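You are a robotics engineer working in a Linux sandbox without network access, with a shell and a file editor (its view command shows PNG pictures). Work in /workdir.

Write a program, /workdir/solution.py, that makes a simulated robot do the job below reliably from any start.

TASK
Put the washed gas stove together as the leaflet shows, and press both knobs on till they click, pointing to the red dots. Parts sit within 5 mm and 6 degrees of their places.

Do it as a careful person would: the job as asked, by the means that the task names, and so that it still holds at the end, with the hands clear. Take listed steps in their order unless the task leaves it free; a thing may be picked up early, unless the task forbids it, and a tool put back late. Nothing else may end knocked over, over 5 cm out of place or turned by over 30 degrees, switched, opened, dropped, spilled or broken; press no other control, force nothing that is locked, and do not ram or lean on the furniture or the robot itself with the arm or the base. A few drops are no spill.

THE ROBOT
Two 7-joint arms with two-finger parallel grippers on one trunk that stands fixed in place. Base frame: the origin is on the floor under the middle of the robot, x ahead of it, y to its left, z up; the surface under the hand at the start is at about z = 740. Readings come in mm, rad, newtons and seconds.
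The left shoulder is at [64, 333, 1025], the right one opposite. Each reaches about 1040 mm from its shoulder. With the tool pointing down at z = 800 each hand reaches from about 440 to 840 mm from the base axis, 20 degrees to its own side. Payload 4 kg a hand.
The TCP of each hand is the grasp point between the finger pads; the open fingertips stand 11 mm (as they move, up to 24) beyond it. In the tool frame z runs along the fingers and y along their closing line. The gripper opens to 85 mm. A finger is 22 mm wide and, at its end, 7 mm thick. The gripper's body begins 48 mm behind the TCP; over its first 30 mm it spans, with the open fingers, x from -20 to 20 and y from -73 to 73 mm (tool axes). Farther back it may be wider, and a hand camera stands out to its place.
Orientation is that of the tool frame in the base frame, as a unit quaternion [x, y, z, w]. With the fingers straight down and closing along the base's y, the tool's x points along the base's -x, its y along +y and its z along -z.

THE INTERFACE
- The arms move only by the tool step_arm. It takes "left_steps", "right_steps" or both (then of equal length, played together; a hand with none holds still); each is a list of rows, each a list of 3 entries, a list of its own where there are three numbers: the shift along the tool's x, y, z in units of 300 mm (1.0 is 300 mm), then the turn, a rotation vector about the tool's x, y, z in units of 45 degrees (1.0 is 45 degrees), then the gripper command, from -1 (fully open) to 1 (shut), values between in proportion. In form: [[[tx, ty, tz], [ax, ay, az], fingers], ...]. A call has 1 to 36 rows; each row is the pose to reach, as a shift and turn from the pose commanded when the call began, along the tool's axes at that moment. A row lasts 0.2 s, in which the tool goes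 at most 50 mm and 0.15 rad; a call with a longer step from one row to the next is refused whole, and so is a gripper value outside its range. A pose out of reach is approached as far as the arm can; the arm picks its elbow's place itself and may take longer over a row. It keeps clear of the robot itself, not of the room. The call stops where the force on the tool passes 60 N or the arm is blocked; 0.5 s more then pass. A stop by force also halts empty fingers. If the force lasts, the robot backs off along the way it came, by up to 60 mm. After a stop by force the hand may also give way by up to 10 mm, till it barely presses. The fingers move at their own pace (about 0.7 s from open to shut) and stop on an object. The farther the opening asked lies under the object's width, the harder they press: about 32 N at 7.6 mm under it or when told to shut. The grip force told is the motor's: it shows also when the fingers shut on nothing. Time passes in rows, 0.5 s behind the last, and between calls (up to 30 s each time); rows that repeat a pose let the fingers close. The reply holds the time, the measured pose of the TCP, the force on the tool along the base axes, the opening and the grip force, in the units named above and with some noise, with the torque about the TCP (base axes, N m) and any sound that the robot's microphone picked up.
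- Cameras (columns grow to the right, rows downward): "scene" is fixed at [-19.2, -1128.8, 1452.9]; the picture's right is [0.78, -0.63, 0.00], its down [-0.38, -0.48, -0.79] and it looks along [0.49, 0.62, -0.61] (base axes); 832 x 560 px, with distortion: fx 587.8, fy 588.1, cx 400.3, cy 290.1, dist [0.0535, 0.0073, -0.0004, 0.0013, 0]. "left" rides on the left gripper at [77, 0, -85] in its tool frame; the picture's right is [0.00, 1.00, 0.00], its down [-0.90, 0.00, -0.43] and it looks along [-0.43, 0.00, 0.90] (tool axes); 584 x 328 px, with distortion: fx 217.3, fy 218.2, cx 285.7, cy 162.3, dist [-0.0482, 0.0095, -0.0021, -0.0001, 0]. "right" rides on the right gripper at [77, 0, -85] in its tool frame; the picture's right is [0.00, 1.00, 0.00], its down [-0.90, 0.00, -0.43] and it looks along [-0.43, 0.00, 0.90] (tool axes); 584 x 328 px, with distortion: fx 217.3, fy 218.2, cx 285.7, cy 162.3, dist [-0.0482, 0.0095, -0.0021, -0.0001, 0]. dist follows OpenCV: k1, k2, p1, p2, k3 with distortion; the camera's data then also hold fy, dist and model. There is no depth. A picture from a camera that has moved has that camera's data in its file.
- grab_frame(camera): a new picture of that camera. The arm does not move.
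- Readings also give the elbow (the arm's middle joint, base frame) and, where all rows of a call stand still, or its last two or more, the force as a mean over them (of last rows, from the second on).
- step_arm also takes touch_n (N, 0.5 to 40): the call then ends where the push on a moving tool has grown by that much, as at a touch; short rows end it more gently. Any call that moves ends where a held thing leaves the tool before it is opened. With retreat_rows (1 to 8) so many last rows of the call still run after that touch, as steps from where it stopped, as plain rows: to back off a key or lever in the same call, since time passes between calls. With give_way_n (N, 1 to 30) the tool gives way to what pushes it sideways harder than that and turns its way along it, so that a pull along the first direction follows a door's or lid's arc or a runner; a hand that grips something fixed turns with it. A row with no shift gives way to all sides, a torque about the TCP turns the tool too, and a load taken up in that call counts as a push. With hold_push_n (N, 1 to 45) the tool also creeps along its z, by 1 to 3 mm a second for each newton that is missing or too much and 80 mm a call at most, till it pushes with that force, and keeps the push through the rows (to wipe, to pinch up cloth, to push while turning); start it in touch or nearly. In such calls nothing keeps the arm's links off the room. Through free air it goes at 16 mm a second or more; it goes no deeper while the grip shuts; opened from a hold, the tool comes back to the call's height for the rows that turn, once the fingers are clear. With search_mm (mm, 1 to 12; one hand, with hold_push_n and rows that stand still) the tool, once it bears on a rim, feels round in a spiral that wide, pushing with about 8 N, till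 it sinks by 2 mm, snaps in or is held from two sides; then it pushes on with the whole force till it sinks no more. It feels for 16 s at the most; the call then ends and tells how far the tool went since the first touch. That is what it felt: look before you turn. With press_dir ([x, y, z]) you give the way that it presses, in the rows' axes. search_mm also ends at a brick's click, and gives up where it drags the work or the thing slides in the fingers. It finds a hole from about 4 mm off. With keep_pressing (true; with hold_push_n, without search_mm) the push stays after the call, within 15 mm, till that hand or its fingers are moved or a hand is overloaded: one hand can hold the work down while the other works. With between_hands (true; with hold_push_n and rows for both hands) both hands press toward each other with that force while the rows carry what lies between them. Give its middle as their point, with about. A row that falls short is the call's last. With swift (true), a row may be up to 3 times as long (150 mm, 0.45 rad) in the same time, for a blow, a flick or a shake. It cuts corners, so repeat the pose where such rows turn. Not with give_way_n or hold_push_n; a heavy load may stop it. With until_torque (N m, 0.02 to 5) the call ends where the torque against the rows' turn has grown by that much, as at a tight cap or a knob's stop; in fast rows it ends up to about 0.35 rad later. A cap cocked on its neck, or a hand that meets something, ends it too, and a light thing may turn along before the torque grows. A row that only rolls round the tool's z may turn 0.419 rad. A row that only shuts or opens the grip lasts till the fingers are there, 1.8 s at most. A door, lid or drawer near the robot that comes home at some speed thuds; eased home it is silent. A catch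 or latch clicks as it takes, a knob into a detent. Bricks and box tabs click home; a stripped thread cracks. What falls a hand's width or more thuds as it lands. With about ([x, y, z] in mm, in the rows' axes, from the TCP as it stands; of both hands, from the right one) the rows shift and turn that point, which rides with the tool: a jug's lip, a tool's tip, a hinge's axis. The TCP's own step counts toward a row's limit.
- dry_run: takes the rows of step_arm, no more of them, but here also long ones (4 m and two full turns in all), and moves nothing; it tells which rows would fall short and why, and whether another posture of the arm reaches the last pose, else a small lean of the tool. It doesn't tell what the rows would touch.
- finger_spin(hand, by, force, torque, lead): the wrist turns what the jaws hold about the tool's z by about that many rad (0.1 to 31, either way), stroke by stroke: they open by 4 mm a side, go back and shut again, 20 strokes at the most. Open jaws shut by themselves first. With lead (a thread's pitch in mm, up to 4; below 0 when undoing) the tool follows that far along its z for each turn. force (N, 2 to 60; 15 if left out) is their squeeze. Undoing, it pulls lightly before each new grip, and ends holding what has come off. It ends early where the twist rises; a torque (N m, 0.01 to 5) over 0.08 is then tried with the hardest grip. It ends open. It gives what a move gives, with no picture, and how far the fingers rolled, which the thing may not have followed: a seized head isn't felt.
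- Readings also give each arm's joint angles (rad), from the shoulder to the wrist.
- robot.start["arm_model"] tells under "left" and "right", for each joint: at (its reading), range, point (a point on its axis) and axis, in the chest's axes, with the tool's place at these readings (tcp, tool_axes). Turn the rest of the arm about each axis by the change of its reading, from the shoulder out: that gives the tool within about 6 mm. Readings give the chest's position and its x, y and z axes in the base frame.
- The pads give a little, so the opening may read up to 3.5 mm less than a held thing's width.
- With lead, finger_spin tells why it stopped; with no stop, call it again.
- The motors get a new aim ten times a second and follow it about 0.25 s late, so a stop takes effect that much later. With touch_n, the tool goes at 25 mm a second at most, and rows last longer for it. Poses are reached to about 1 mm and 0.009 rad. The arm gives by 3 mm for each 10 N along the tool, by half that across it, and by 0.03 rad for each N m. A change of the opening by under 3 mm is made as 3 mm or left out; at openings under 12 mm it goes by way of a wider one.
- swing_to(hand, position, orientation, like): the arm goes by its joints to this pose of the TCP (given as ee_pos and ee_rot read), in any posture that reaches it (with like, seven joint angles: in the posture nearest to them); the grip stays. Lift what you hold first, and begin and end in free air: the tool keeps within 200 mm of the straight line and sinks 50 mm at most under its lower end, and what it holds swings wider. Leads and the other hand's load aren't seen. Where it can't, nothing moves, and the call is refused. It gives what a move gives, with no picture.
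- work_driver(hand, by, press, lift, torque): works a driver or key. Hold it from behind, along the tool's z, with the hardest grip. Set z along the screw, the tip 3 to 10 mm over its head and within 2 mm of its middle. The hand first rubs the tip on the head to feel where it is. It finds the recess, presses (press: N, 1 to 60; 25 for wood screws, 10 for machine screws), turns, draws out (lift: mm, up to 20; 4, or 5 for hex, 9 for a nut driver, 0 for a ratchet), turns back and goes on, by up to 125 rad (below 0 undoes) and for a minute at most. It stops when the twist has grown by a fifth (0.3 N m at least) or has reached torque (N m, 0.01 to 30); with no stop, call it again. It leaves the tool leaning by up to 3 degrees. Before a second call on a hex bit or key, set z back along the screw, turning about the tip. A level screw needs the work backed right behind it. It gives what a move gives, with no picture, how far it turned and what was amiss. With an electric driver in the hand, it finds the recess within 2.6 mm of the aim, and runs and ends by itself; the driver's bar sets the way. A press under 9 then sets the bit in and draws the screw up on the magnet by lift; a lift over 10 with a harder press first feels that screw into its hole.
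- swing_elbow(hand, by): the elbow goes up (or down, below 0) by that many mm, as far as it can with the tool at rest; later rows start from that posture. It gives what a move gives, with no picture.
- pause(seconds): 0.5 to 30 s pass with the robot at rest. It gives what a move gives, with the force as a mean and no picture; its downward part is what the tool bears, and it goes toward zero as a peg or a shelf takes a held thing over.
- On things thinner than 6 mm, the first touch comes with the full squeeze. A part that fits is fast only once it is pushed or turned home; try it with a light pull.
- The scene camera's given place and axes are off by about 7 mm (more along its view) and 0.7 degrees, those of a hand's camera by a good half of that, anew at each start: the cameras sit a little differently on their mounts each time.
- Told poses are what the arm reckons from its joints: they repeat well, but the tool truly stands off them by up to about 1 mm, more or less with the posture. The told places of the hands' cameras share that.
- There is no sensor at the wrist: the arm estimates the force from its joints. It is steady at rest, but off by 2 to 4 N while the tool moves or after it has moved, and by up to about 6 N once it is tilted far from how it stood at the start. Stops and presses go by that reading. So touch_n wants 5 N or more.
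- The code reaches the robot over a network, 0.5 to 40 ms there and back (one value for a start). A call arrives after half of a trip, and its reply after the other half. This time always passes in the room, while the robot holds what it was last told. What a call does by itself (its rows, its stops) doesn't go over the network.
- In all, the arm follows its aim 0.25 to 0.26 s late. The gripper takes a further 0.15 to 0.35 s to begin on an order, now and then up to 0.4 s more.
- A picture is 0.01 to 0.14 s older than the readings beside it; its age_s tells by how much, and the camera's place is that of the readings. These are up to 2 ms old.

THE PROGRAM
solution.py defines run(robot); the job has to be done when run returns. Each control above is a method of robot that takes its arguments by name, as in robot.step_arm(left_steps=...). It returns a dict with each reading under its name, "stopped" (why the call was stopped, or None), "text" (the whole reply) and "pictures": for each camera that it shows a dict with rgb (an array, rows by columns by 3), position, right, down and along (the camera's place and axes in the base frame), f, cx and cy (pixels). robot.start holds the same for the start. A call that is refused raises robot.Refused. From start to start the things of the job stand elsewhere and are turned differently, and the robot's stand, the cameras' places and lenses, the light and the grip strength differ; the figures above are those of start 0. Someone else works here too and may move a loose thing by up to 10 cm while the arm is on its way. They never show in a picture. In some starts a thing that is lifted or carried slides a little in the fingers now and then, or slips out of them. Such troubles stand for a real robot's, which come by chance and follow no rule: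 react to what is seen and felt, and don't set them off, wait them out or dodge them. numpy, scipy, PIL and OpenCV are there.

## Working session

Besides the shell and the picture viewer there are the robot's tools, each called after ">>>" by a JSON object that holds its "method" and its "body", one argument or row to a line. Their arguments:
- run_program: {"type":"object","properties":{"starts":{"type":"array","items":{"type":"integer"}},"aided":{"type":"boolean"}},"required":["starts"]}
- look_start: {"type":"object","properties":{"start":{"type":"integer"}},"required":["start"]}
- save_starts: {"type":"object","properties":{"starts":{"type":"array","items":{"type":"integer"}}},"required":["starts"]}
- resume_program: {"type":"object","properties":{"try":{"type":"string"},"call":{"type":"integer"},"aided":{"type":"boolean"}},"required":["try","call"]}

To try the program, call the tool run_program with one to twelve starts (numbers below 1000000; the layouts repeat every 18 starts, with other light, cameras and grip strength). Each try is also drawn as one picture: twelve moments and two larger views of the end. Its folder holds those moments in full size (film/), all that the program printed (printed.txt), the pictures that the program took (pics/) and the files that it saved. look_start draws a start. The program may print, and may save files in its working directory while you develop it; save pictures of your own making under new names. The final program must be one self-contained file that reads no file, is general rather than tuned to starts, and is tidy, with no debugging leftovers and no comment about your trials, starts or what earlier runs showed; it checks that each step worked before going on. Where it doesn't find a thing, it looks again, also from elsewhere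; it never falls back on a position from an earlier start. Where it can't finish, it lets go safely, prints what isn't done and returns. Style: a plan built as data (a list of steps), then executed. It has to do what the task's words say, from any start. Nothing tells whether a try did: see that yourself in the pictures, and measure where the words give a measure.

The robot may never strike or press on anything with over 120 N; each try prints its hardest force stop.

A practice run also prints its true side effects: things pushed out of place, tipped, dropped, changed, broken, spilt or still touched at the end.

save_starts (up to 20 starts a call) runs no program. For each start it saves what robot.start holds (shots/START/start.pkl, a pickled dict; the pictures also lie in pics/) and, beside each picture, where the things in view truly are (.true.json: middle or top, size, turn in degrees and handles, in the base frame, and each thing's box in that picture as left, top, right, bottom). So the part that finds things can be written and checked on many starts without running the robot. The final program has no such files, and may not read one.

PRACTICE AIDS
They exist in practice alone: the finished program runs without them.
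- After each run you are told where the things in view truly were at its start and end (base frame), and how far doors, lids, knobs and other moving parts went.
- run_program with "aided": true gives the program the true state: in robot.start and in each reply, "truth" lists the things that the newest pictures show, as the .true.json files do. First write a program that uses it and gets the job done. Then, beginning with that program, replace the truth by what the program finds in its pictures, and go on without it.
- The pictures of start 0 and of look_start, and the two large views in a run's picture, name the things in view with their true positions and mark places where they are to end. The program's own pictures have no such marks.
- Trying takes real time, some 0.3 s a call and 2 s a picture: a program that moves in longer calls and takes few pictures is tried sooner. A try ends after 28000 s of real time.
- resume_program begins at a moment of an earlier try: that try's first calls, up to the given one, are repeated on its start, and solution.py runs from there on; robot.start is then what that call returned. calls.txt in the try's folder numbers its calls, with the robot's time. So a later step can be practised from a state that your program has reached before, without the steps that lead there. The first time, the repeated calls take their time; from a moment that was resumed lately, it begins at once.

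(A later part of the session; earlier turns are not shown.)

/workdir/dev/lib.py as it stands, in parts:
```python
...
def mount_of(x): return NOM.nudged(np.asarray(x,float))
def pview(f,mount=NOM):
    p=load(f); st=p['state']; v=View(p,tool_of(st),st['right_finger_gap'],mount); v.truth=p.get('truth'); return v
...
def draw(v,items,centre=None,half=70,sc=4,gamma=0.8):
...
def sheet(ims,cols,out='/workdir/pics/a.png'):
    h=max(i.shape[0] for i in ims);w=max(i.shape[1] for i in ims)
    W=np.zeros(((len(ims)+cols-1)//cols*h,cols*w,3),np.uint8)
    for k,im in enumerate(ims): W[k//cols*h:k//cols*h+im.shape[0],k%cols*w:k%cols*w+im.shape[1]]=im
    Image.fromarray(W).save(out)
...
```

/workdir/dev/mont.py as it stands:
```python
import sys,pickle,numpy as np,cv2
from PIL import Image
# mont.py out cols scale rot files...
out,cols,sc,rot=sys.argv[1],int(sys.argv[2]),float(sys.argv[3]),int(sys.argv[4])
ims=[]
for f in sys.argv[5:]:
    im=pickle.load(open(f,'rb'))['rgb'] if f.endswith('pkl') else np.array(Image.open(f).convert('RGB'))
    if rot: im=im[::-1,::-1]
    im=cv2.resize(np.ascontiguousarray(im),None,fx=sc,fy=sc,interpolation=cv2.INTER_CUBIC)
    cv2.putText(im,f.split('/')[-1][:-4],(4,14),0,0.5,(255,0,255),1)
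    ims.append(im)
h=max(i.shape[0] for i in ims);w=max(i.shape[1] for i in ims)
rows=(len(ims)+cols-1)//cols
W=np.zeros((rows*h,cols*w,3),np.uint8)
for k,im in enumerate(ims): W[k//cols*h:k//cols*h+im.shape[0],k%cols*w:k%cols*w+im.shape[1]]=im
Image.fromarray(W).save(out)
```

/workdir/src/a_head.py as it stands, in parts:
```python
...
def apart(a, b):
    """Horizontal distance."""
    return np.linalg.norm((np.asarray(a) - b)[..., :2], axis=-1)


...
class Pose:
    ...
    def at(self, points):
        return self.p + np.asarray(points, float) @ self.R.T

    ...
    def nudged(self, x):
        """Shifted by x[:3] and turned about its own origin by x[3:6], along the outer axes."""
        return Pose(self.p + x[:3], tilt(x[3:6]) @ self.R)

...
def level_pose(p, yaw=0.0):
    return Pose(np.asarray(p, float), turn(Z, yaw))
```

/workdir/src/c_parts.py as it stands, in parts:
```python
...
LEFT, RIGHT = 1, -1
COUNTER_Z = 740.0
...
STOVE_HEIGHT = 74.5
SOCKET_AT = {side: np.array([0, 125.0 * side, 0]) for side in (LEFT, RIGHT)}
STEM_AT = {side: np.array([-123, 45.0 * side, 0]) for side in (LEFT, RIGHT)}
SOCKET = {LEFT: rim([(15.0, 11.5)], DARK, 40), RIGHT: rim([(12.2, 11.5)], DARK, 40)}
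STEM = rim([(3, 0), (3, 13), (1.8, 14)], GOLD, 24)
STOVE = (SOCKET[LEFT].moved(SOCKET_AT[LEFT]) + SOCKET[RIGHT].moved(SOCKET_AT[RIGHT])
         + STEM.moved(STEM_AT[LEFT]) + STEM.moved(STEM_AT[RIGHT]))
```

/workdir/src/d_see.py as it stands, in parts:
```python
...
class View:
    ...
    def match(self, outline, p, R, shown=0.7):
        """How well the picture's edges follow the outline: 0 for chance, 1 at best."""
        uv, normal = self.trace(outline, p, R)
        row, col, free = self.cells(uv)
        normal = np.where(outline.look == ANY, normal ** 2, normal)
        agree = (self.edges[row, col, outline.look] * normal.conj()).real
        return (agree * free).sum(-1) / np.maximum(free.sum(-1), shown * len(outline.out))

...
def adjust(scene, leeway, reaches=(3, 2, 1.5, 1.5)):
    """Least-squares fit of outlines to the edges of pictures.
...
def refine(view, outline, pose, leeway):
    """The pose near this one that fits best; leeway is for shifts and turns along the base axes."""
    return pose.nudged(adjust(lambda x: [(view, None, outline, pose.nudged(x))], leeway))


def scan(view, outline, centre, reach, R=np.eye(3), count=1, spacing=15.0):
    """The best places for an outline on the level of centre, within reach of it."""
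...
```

>>> {"method": "run_program", "body": {
  "starts": [1,2,4,7,9,14],
  "aided": true
}}

```text
start 1: the program ran to its end; ended at 63 s after 53 calls; force stops 0; side effects: none; picture: runs/011_start1/film.png
truly, at the start (base frame, mm): gas stove middle [450.0, -351.0, 784.0], turned -90.0 degrees; drip tray middle [420.0, -683.0, 750.0], turned -58.0 degrees; large burner head middle [480.0, -846.0, 757.0], turned -58.0 degrees; large brass burner cap middle [375.0, -811.0, 754.0], turned -58.0 degrees; pan support middle [597.0, -739.0, 770.0], turned -58.0 degrees; drip tray middle [396.0, -7.0, 750.0], turned -41.0 degrees; small burner head middle [482.0, 144.0, 757.0], turned -41.0 degrees; small brass burner cap middle [373.0, 127.0, 754.0], turned -41.0 degrees; pan support middle [580.0, 19.0, 770.0], turned -41.0 degrees; stove knob middle [581.0, -874.0, 756.0], turned -78.0 degrees; stove knob middle [587.0, 155.0, 756.0], turned -111.0 degrees; light blue tray middle [493.0, 59.0, 745.0], turned -86.0 degrees; leaflet middle [710.0, -332.0, 873.0], turned -89.0 degrees
truly, at the end (base frame, mm): gas stove middle [450.0, -351.0, 784.0], turned -90.0 degrees; drip tray middle [420.0, -683.0, 750.0], turned -58.0 degrees; large burner head middle [480.0, -846.0, 757.0], turned -58.0 degrees; large brass burner cap middle [375.0, -811.0, 754.0], turned -58.0 degrees; pan support middle [597.0, -739.0, 770.0], turned -58.0 degrees; drip tray middle [396.0, -7.0, 750.0], turned -41.0 degrees; small burner head middle [482.0, 144.0, 757.0], turned -41.0 degrees; small brass burner cap middle [373.0, 127.0, 754.0], turned -41.0 degrees; pan support middle [580.0, 19.0, 770.0], turned -41.0 degrees; stove knob middle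 [581.0, -874.0, 756.0], turned -78.0 degrees; stove knob middle [587.0, 155.0, 756.0], turned -111.0 degrees; blue tray middle [504.0, -764.0, 745.0], turned -103.0 degrees; blue glass cloth middle [381.0, 327.0, 760.0], its own corners [[422.0, 265.0, 753.0], [351.0, 303.0, 741.0], [343.0, 368.0, 741.0], [437.0, 340.0, 757.0]], 21% lying open; red dishcloth middle [529.0, 338.0, 757.0], its own corners [[539.0, 346.0, 741.0], [503.0, 308.0, 741.0], [513.0, 406.0, 755.0], [588.0, 378.0, 741.0]], 21% lying open; leaflet middle [710.0, -332.0, 873.0], turned -89.0 degrees

start 2: the program ran to its end; ended at 63 s after 53 calls; force stops 0; side effects: none; picture: runs/011_start2/film.png
truly, at the start (base frame, mm): gas stove middle [450.0, -350.0, 784.0], turned -90.0 degrees; drip tray middle [332.0, -748.0, 750.0], turned -28.0 degrees; large burner head middle [466.0, -858.0, 757.0], turned -28.0 degrees; large brass burner cap middle [359.0, -881.0, 754.0], turned -28.0 degrees; pan support middle [513.0, -707.0, 770.0], turned -28.0 degrees; drip tray middle [386.0, 0.0, 750.0], turned -47.0 degrees; small burner head middle [486.0, 141.0, 757.0], turned -47.0 degrees; small brass burner cap middle [376.0, 135.0, 754.0], turned -47.0 degrees; pan support middle [572.0, 8.0, 770.0], turned -47.0 degrees; stove knob middle [568.0, -831.0, 756.0], turned -48.0 degrees; stove knob middle [591.0, 143.0, 756.0], turned -117.0 degrees; light blue tray middle [488.0, 56.0, 745.0], turned -92.0 degrees; blue glass cloth middle [381.0, 327.0, 760.0], its own corners [[422.0, 266.0, 753.0], [350.0, 303.0, 741.0], [343.0, 368.0, 741.0], [437.0, 340.0, 757.0]], 21% lying open; leaflet middle [722.0, -354.0, 873.0], turned -86.0 degrees; red dishcloth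 middle [529.0, 338.0, 757.0], its own corners [[539.0, 346.0, 741.0], [503.0, 308.0, 741.0], [513.0, 406.0, 755.0], [588.0, 378.0, 741.0]], 21% lying open
truly, at the end (base frame, mm): gas stove middle [450.0, -350.0, 784.0], turned -90.0 degrees; drip tray middle [332.0, -748.0, 750.0], turned -28.0 degrees; large burner head middle [466.0, -858.0, 757.0], turned -28.0 degrees; large brass burner cap middle [359.0, -881.0, 754.0], turned -28.0 degrees; pan support middle [513.0, -707.0, 770.0], turned -28.0 degrees; drip tray middle [386.0, 0.0, 750.0], turned -47.0 degrees; small burner head middle [486.0, 141.0, 757.0], turned -47.0 degrees; small brass burner cap middle [376.0, 135.0, 754.0], turned -47.0 degrees; pan support middle [572.0, 8.0, 770.0], turned -47.0 degrees; stove knob middle [568.0, -831.0, 756.0], turned -48.0 degrees; stove knob middle [591.0, 143.0, 756.0], turned -117.0 degrees; blue tray middle [446.0, -775.0, 745.0], turned -73.0 degrees; blue glass cloth middle [381.0, 327.0, 760.0], its own corners [[422.0, 266.0, 753.0], [350.0, 303.0, 741.0], [343.0, 368.0, 741.0], [437.0, 340.0, 757.0]], 21% lying open; red dishcloth middle [529.0, 338.0, 757.0], its own corners [[539.0, 346.0, 741.0], [503.0, 308.0, 741.0], [513.0, 406.0, 755.0], [588.0, 378.0, 741.0]], 21% lying open; leaflet middle [722.0, -354.0, 873.0], turned -86.0 degrees

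start 4: the program ran to its end; ended at 62 s after 53 calls; force stops 0; side effects: none; picture: runs/011_start4/film.png
truly, at the start (base frame, mm): gas stove middle [500.0, -350.0, 784.0], turned -90.0 degrees; drip tray middle [452.0, -677.0, 750.0], turned -50.0 degrees; large burner head middle [534.0, -830.0, 757.0], turned -50.0 degrees; large brass burner cap middle [425.0, -810.0, 754.0], turned -50.0 degrees; pan support middle [635.0, -709.0, 770.0], turned -50.0 degrees; drip tray middle [429.0, 7.0, 750.0], turned -44.0 degrees; small burner head middle [521.0, 155.0, 757.0], turned -44.0 degrees; small brass burner cap middle [411.0, 142.0, 754.0], turned -44.0 degrees; pan support middle [614.0, 27.0, 770.0], turned -44.0 degrees; stove knob middle [638.0, -845.0, 756.0], turned -70.0 degrees; stove knob middle [626.0, 162.0, 756.0], turned -114.0 degrees; light blue tray middle [528.0, 70.0, 745.0], turned -89.0 degrees; leaflet middle [794.0, -332.0, 873.0], turned -90.0 degrees; blue tray middle [546.0, -746.0, 745.0], turned -95.0 degrees
truly, at the end (base frame, mm): gas stove middle [500.0, -350.0, 784.0], turned -90.0 degrees; drip tray middle [452.0, -677.0, 750.0], turned -50.0 degrees; large burner head middle [534.0, -830.0, 757.0], turned -50.0 degrees; large brass burner cap middle [425.0, -810.0, 754.0], turned -50.0 degrees; pan support middle [635.0, -709.0, 770.0], turned -50.0 degrees; drip tray middle [429.0, 7.0, 750.0], turned -44.0 degrees; small burner head middle [521.0, 155.0, 757.0], turned -44.0 degrees; small brass burner cap middle [411.0, 142.0, 754.0], turned -44.0 degrees; pan support middle [614.0, 27.0, 770.0], turned -44.0 degrees; stove knob middle [638.0, -845.0, 756.0], turned -70.0 degrees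; stove knob middle [626.0, 162.0, 756.0], turned -114.0 degrees; blue tray middle [546.0, -746.0, 745.0], turned -95.0 degrees; blue glass cloth middle [431.0, 328.0, 760.0], its own corners [[472.0, 266.0, 753.0], [400.0, 303.0, 741.0], [393.0, 369.0, 741.0], [487.0, 340.0, 757.0]], 21% lying open; red dishcloth middle [579.0, 338.0, 757.0], its own corners [[589.0, 346.0, 741.0], [553.0, 308.0, 741.0], [563.0, 406.0, 755.0], [638.0, 378.0, 741.0]], 21% lying open; leaflet middle [794.0, -332.0, 873.0], turned -90.0 degrees

start 7: the program ran to its end; ended at 61 s after 53 calls; force stops 0; side effects: none; picture: runs/011_start7/film.png
truly, at the start (base frame, mm): gas stove middle [450.0, -401.0, 784.0], turned -90.0 degrees; drip tray middle [371.0, -788.0, 750.0], turned -32.0 degrees; large burner head middle [496.0, -907.0, 757.0], turned -32.0 degrees; large brass burner cap middle [387.0, -923.0, 754.0], turned -32.0 degrees; pan support middle [554.0, -760.0, 770.0], turned -32.0 degrees; drip tray middle [436.0, -42.0, 750.0], turned -42.0 degrees; small burner head middle [525.0, 107.0, 757.0], turned -42.0 degrees; small brass burner cap middle [415.0, 92.0, 754.0], turned -42.0 degrees; pan support middle [620.0, -19.0, 770.0], turned -42.0 degrees; stove knob middle [600.0, -888.0, 756.0], turned -52.0 degrees; stove knob middle [629.0, 117.0, 756.0], turned -112.0 degrees; light blue tray middle [534.0, 23.0, 745.0], turned -87.0 degrees; leaflet middle [720.0, -381.0, 873.0], turned -85.0 degrees; blue tray middle [482.0, -823.0, 745.0], turned -77.0 degrees
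truly, at the end (base frame, mm): gas stove middle [450.0, -401.0, 784.0], turned -90.0 degrees; drip tray middle [371.0, -788.0, 750.0], turned -32.0 degrees; large burner head middle [496.0, -907.0, 757.0], turned -32.0 degrees; large brass burner cap middle [387.0, -923.0, 754.0], turned -32.0 degrees; pan support middle [554.0, -760.0, 770.0], turned -32.0 degrees; drip tray middle [436.0, -42.0, 750.0], turned -42.0 degrees; small burner head middle [525.0, 107.0, 757.0], turned -42.0 degrees; small brass burner cap middle [415.0, 92.0, 754.0], turned -42.0 degrees; pan support middle [620.0, -19.0, 770.0], turned -42.0 degrees; stove knob middle [600.0, -888.0, 756.0], turned -52.0 degrees; stove knob middle [629.0, 117.0, 756.0], turned -112.0 degrees; blue tray middle [482.0, -823.0, 745.0], turned -77.0 degrees; blue glass cloth middle [381.0, 277.0, 760.0], its own corners [[422.0, 215.0, 753.0], [351.0, 253.0, 741.0], [343.0, 318.0, 741.0], [437.0, 290.0, 757.0]], 21% lying open; red dishcloth middle [529.0, 288.0, 757.0], its own corners [[539.0, 296.0, 741.0], [503.0, 258.0, 741.0], [513.0, 356.0, 755.0], [588.0, 328.0, 741.0]], 21% lying open; leaflet middle [720.0, -381.0, 873.0], turned -85.0 degrees

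start 9: the program ran to its end; ended at 64 s after 53 calls; force stops 0; side effects: none; picture: runs/011_start9/film.png
truly, at the start (base frame, mm): gas stove middle [400.0, -451.0, 784.0], turned -90.0 degrees; drip tray middle [388.0, -785.0, 750.0], turned -52.0 degrees; large burner head middle [465.0, -940.0, 757.0], turned -52.0 degrees; large brass burner cap middle [357.0, -917.0, 754.0], turned -52.0 degrees; pan support middle [570.0, -821.0, 770.0], turned -52.0 degrees; drip tray middle [354.0, -79.0, 750.0], turned -55.0 degrees; small burner head middle [473.0, 46.0, 757.0], turned -55.0 degrees; small brass burner cap middle [363.0, 56.0, 754.0], turned -55.0 degrees; pan support middle [539.0, -98.0, 770.0], turned -55.0 degrees; stove knob middle [569.0, -957.0, 756.0], turned -72.0 degrees; stove knob middle [578.0, 32.0, 756.0], turned -125.0 degrees; light blue tray middle [463.0, -38.0, 745.0], turned -100.0 degrees; green tea towel middle [640.0, 219.0, 760.0], its own corners [[711.0, 229.0, 741.0], [598.0, 242.0, 741.0], [620.0, 144.0, 755.0], [695.0, 129.0, 743.0]], 17% lying open; red dishcloth middle [479.0, 238.0, 757.0], its own corners [[489.0, 246.0, 741.0], [453.0, 208.0, 741.0], [463.0, 306.0, 755.0], [538.0, 278.0, 741.0]], 21% lying open
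truly, at the end (base frame, mm): gas stove middle [400.0, -451.0, 784.0], turned -90.0 degrees; drip tray middle [388.0, -785.0, 750.0], turned -52.0 degrees; large burner head middle [465.0, -940.0, 757.0], turned -52.0 degrees; large brass burner cap middle [357.0, -917.0, 754.0], turned -52.0 degrees; pan support middle [570.0, -821.0, 770.0], turned -52.0 degrees; drip tray middle [354.0, -79.0, 750.0], turned -55.0 degrees; small burner head middle [473.0, 46.0, 757.0], turned -55.0 degrees; small brass burner cap middle [363.0, 56.0, 754.0], turned -55.0 degrees; pan support middle [539.0, -98.0, 770.0], turned -55.0 degrees; stove knob middle [569.0, -957.0, 756.0], turned -72.0 degrees; stove knob middle [578.0, 32.0, 756.0], turned -125.0 degrees; blue tray middle [480.0, -856.0, 745.0], turned -97.0 degrees; blue glass cloth middle [331.0, 227.0, 760.0], its own corners [[372.0, 165.0, 753.0], [301.0, 203.0, 741.0], [293.0, 268.0, 741.0], [387.0, 240.0, 757.0]], 21% lying open; red dishcloth middle [479.0, 238.0, 757.0], its own corners [[489.0, 246.0, 741.0], [453.0, 208.0, 741.0], [463.0, 306.0, 755.0], [538.0, 278.0, 741.0]], 21% lying open; leaflet middle [674.0, -449.0, 873.0], turned -88.0 degrees

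start 14: the program ran to its end; ended at 65 s after 53 calls; force stops 0; side effects: none; picture: runs/011_start14/film.png
truly, at the start (base frame, mm): gas stove middle [450.0, -350.0, 784.0], turned -90.0 degrees; drip tray middle [390.0, -727.0, 750.0], turned -41.0 degrees; large burner head middle [494.0, -866.0, 757.0], turned -41.0 degrees; large brass burner cap middle [384.0, -863.0, 754.0], turned -41.0 degrees; pan support middle [575.0, -730.0, 770.0], turned -41.0 degrees; drip tray middle [445.0, -14.0, 750.0], turned -39.0 degrees; small burner head middle [524.0, 141.0, 757.0], turned -39.0 degrees; small brass burner cap middle [416.0, 119.0, 754.0], turned -39.0 degrees; pan support middle [628.0, 21.0, 770.0], turned -39.0 degrees; stove knob middle [599.0, -864.0, 756.0], turned -61.0 degrees; stove knob middle [628.0, 157.0, 756.0], turned -109.0 degrees; light blue tray middle [538.0, 57.0, 745.0], turned -84.0 degrees; blue tray middle [493.0, -781.0, 745.0], turned -86.0 degrees; leaflet middle [715.0, -328.0, 873.0], turned -90.0 degrees
truly, at the end (base frame, mm): gas stove middle [450.0, -350.0, 784.0], turned -90.0 degrees; drip tray middle [390.0, -727.0, 750.0], turned -41.0 degrees; large burner head middle [494.0, -866.0, 757.0], turned -41.0 degrees; pan support middle [575.0, -730.0, 770.0], turned -41.0 degrees; drip tray middle [445.0, -14.0, 750.0], turned -39.0 degrees; small burner head middle [524.0, 141.0, 757.0], turned -39.0 degrees; small brass burner cap middle [416.0, 119.0, 754.0], turned -39.0 degrees; pan support middle [628.0, 21.0, 770.0], turned -39.0 degrees; stove knob middle [599.0, -864.0, 756.0], turned -61.0 degrees; stove knob middle [628.0, 157.0, 756.0], turned -109.0 degrees; blue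 tray middle [493.0, -781.0, 745.0], turned -86.0 degrees; blue glass cloth middle [381.0, 327.0, 760.0], its own corners [[422.0, 266.0, 753.0], [350.0, 303.0, 741.0], [343.0, 368.0, 741.0], [437.0, 340.0, 757.0]], 21% lying open; red dishcloth middle [529.0, 338.0, 757.0], its own corners [[539.0, 346.0, 741.0], [503.0, 308.0, 741.0], [513.0, 406.0, 755.0], [588.0, 378.0, 741.0]], 21% lying open; leaflet middle [715.0, -328.0, 873.0], turned -90.0 degrees
```

```bash
cd /workdir; cat runs/011_start*/printed.txt | head; R=runs/011_start14; python dev/mont.py pics/a.png 3 1 1 $R/first.pkl $R/cal?.pkl $R/survey1.pkl $R/survey-1.pkl $R/head-1A.pkl $R/head-1B.pkl $R/knob-1B.pkl
```

```text
(no output)
```

View /workdir/pics/a.png

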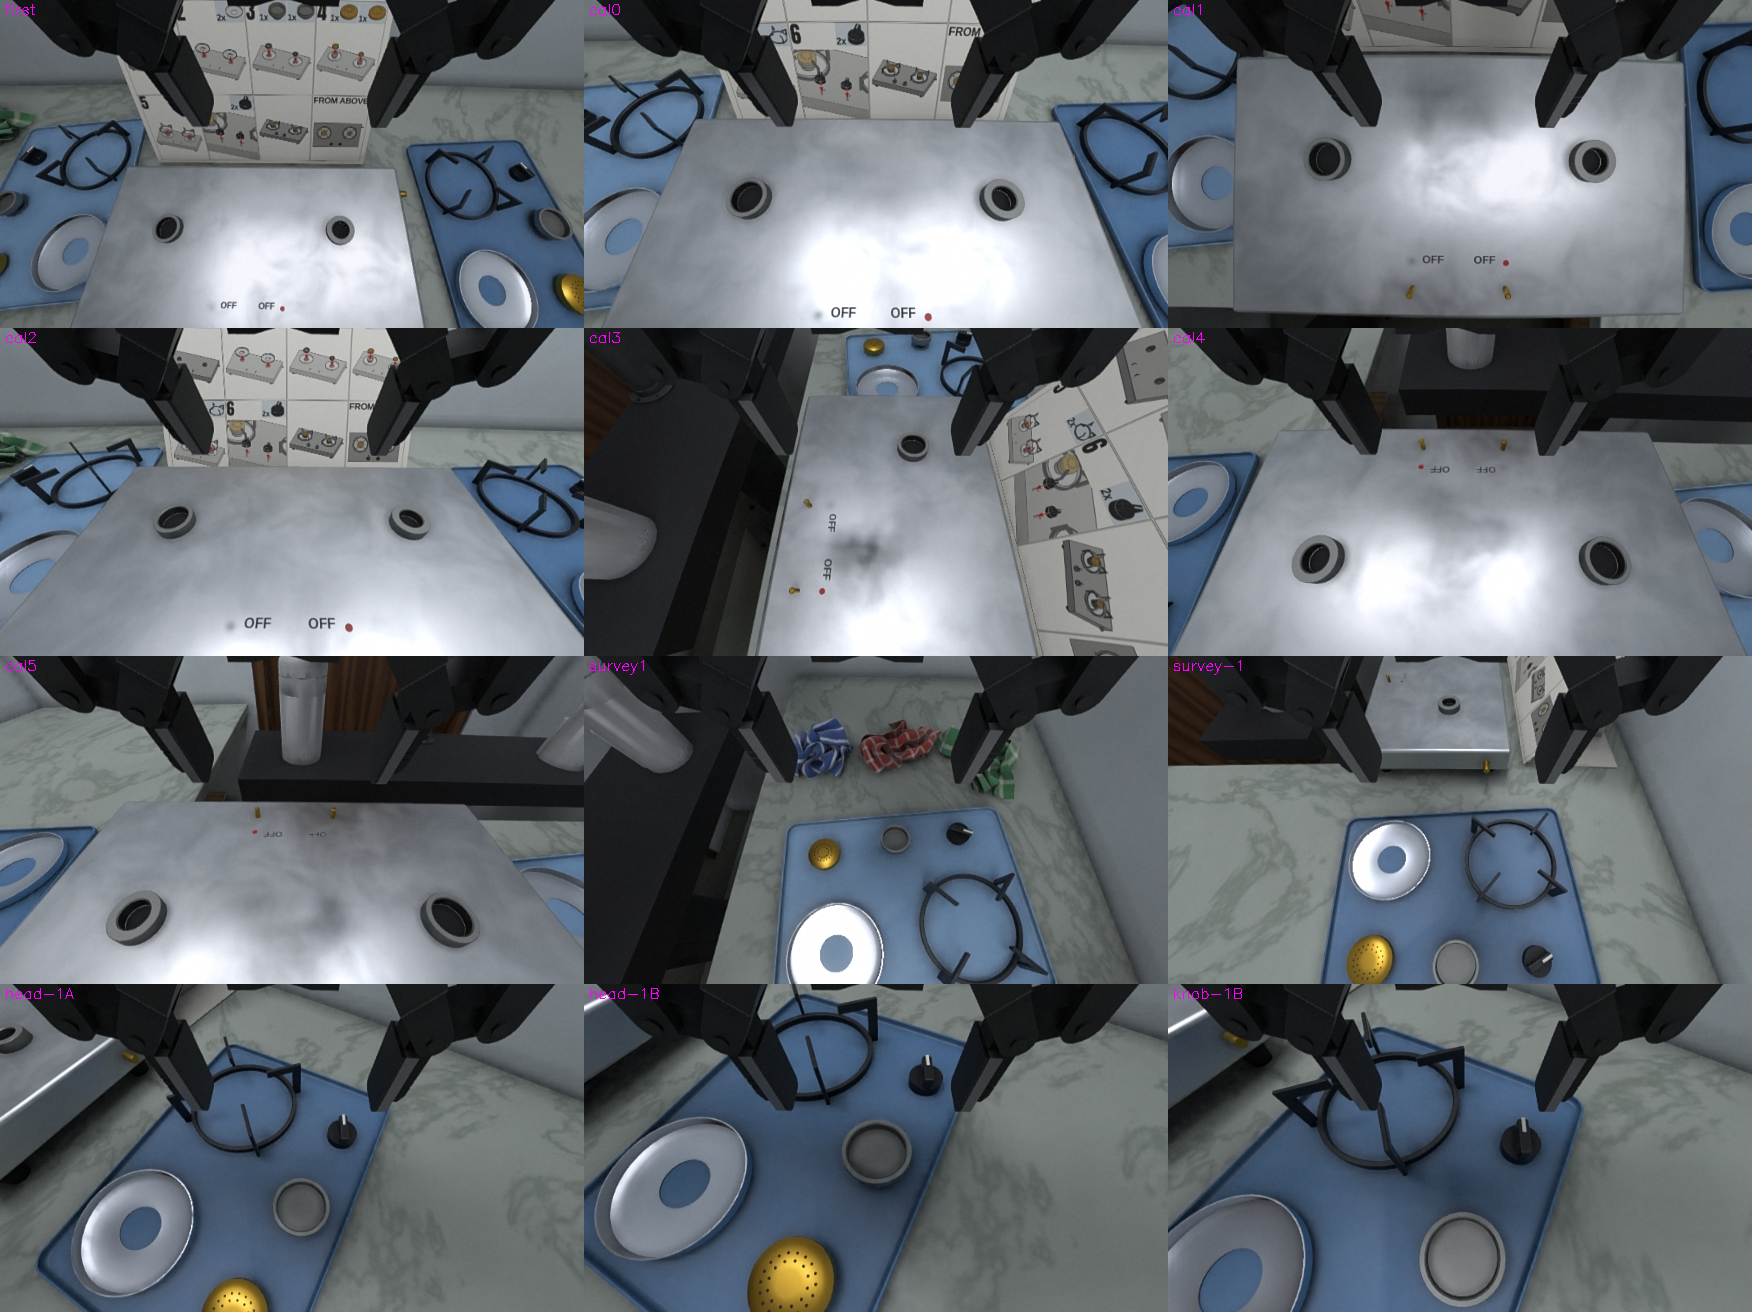

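```bash
cd /workdir; cat > dev/t.py <<'E'
exec(open('/workdir/dev/lib.py').read())
def find_stove(view):
    centre=np.array([*view.camera.p[:2],COUNTER_Z+STOVE_HEIGHT])+100*X
    lefts,rights=(scan(view,SOCKET[s],centre,400,count=8) for s in (LEFT,RIGHT))
    poses=[level_pose((a+b)/2,np.degrees(np.arctan2(b[0]-a[0],a[1]-b[1]))) for a in lefts for b in rights if abs(apart(a,b)-250)<12]
    poses=[refine(view,STOVE,p,(4,4,4,.1,.1,2)) for p in poses]
    return sorted([(view.match(STOVE,p.p,p.R),p) for p in poses],key=lambda a:-a[0])
ims=[]
for i in (1,2,4,7,9,14):
    d=f'runs/011_start{i}/'
    v=pview(d+'first.pkl'); t=time.time(); r=find_stove(v); s=[t for t in v.truth if t['name']=='gas stove'][0]['centre']
    print(i,[(round(a,2),(p.p-[s[0],s[1],0]).round(1),round(p.yaw,1)) for a,p in r[:3]],time.time()-t)
    st=level_pose([*r[0][1].p[:2],814.5],r[0][1].yaw)
    V=[v]+[pview(d+f'cal{k}.pkl') for k in range(6)]
    for zs in (5,0.3):
        t=time.time()
        x=adjust(lambda x:[(v,v.told@mount_of(x[6:]),STOVE,st.nudged(x[:6])) for v in V],(6,6,zs,.1,.1,2,4,4,4,.5,.5,.5),(10,6,3,2,1.5,1.5))
        S=st.nudged(x[:6]); m=mount_of(x[6:])
        W=[pview(d+f'{n}.pkl',m) for n in ['first']+[f'cal{k}' for k in range(6)]]
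        print('  ',S.p-[s[0],s[1],0],round(S.yaw,2),x[6:],np.array([w.match(STOVE,S.p,S.R) for w in W]),round(time.time()-t,1))
        res=np.array([[(refine(w,SOCKET[sd],Pose(S.at(SOCKET_AT[sd])),(3,3,0,0,0,0)).p-S.at(SOCKET_AT[sd]))[:2] for sd in (1,-1)]+[(refine(w,STEM,Pose(S.at(STEM_AT[sd])),(3,3,0,0,0,0)).p-S.at(STEM_AT[sd]))[:2] for sd in (1,-1)] for w in W])
        print('     rms',np.sqrt((res**2).mean(0)).ravel(),'mean',res.mean(0).ravel())
        if zs==0.3: np.save(d+'cal.npy',np.r_[x[6:],S.p,S.yaw])
    for w in (W[2],W[5]):
        for c in (SOCKET_AT[1],SOCKET_AT[-1],STEM_AT[1],STEM_AT[-1]): ims.append(draw(w,[(STOVE,S)],S.at(c+8*Z),22,5))
sheet(ims,8)
E
python dev/t.py
```

```text
1 [(np.float64(0.89), array([ 19.6,   8.7, 814.4]), np.float64(-0.1)), (np.float64(0.57), array([102.3,  39. , 816.2]), np.float64(41.4)), (np.float64(0.5), array([293.6, -48.9, 813.7]), np.float64(116.8))] 1.7319493293762207
   [ 25.16   9.47 814.2 ] -0.22 [-0.76  4.67  2.9  -0.03  0.19  0.21] [0.89 0.89 0.98 0.89 0.94 0.97 0.97] 2.2
     rms [0.17 0.1  0.14 0.16 0.33 0.37 0.45 0.22] mean [ 0.02  0.01 -0.04  0.05 -0.23  0.25 -0.29  0.17]
   [ 25.19   9.47 814.4 ] -0.22 [-0.81  4.77  2.73 -0.03  0.19  0.22] [0.89 0.89 0.98 0.89 0.94 0.97 0.97] 2.0
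     rms [0.14 0.1  0.15 0.17 0.32 0.39 0.5  0.22] mean [ 0.03  0.01 -0.05  0.03 -0.2   0.27 -0.33  0.15]
2 [(np.float64(0.89), array([ 23.8,   8.9, 818.5]), np.float64(-0.3)), (np.float64(0.5), array([ 27.6,   9.4, 814.4]), np.float64(-179.7)), (np.float64(0.45), array([ 151.6, -125.5,  815.4]), np.float64(87.9))] 1.479698657989502
   [ 24.64   8.93 814.4 ] -0.2 [ 0.23 -2.89  3.18 -0.37  0.   -0.07] [0.89 0.89 0.96 0.89 0.91 0.96 0.96] 0.9
     rms [0.21 0.26 0.17 0.08 0.67 0.39 0.6  0.43] mean [ 0.01  0.11 -0.07 -0.04 -0.11  0.26 -0.16  0.11]
   [ 24.65   8.89 814.51] -0.22 [ 0.37 -2.78  3.12 -0.36 -0.03 -0.06] [0.89 0.89 0.96 0.89 0.91 0.96 0.96] 1.0
     rms [0.2  0.27 0.12 0.07 0.75 0.41 0.57 0.46] mean [ 0.03  0.09 -0.06 -0.01 -0.06  0.19 -0.12  0.14]
4 [(np.float64(0.93), array([ 28.4,  10.1, 816.1]), np.float64(0.3)), (np.float64(0.59), array([128. ,  59.9, 819.5]), np.float64(54.1))] 1.2573518753051758
   [ 25.15   8.51 814.25] -0.13 [-2.6  -3.3   0.66  0.16  0.1   0.44] [0.94 0.89 0.98 0.99 0.95 0.97 0.97] 1.1
     rms [0.18 0.15 0.09 0.12 0.47 0.33 0.75 0.21] mean [ 0.02 -0.01 -0.04 -0.04 -0.23  0.25 -0.47 -0.02]
   [ 25.16   8.52 814.43] -0.12 [-2.63 -3.2   0.5   0.16  0.1   0.44] [0.94 0.89 0.98 0.99 0.94 0.97 0.97] 1.2
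     rms [0.19 0.16 0.08 0.11 0.43 0.38 0.71 0.19] mean [ 0.05 -0.02 -0.03 -0.07 -0.21  0.29 -0.43  0.06]
7 [(np.float64(0.95), array([ 30.6,  13.4, 811.8]), np.float64(0.3)), (np.float64(0.67), array([142.7,  86.7, 816.9]), np.float64(-114.7)), (np.float64(0.62), array([144.4,  88. , 813.8]), np.float64(66.6))] 1.307542324066162
   [ 25.2    9.74 814.37] -0.1 [-1.35 -1.8  -4.88  0.36 -0.45  0.28] [0.93 0.89 0.98 0.97 0.93 0.97 0.97] 0.8
     rms [0.26 0.28 0.18 0.17 1.59 1.16 1.41 0.64] mean [ 0.1   0.24  0.05 -0.09 -0.94  0.73 -0.66  0.05]
   [ 25.21   9.73 814.39] -0.09 [-1.35 -1.82 -4.88  0.35 -0.45  0.28] [0.93 0.89 0.98 0.97 0.93 0.97 0.97] 0.9
     rms [0.26 0.26 0.2  0.16 1.52 1.02 1.43 0.62] mean [ 0.05  0.22  0.02 -0.08 -0.79  0.62 -0.57  0.16]
9 [(np.float64(0.89), array([ 24.4,  15.9, 814.2]), np.float64(-0.2)), (np.float64(0.53), array([140.3,  76.8, 820.6]), np.float64(62.2)), (np.float64(0.53), array([ 23.5,  12.7, 815.4]), np.float64(179.4))] 1.448578119277954
   [ 25.17  10.18 814.53] -0.01 [-2.56  1.7   0.48  0.23 -0.34 -0.39] [0.89 0.89 0.98 0.89 0.95 0.98 0.97] 0.9
     rms [0.24 0.25 0.16 0.12 0.7  0.29 0.6  0.14] mean [-0.06  0.07 -0.05 -0.09 -0.45  0.21 -0.41  0.04]
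   [ 25.16  10.16 814.54] 0.0 [-2.59  1.69  0.5   0.23 -0.34 -0.4 ] [0.89 0.89 0.98 0.89 0.95 0.98 0.97] 0.8
     rms [0.19 0.23 0.15 0.13 0.57 0.33 0.62 0.12] mean [-0.03  0.07 -0.05 -0.1  -0.39  0.25 -0.41  0.04]
14 [(np.float64(0.89), array([ 22.8,  14.3, 817.8]), np.float64(-0.2)), (np.float64(0.63), array([140.4,  97.2, 809.5]), np.float64(67.9)), (np.float64(0.56), array([107.8,  47.4, 817.2]), np.float64(42.4))] 1.3143463134765625
   [ 24.2   11.41 814.64] 0.1 [-1.83 -0.48  2.64 -0.17 -0.09 -0.34] [0.89 0.89 0.98 0.89 0.52 0.17 0.25] 0.9
     rms [0.61 1.1  0.26 0.34 1.01 2.79 0.78 2.91] mean [-0.17 -0.38 -0.17  0.08  0.   -1.8  -0.   -1.91]
   [ 24.1   11.36 814.48] 0.07 [-1.83 -0.52  2.74 -0.14 -0.1  -0.32] [0.89 0.89 0.98 0.89 0.51 0.21 0.26] 0.9
     rms [0.58 1.17 0.2  0.38 1.06 2.82 0.78 2.95] mean [-0.17 -0.37 -0.13  0.1   0.04 -1.83  0.06 -1.96]
```

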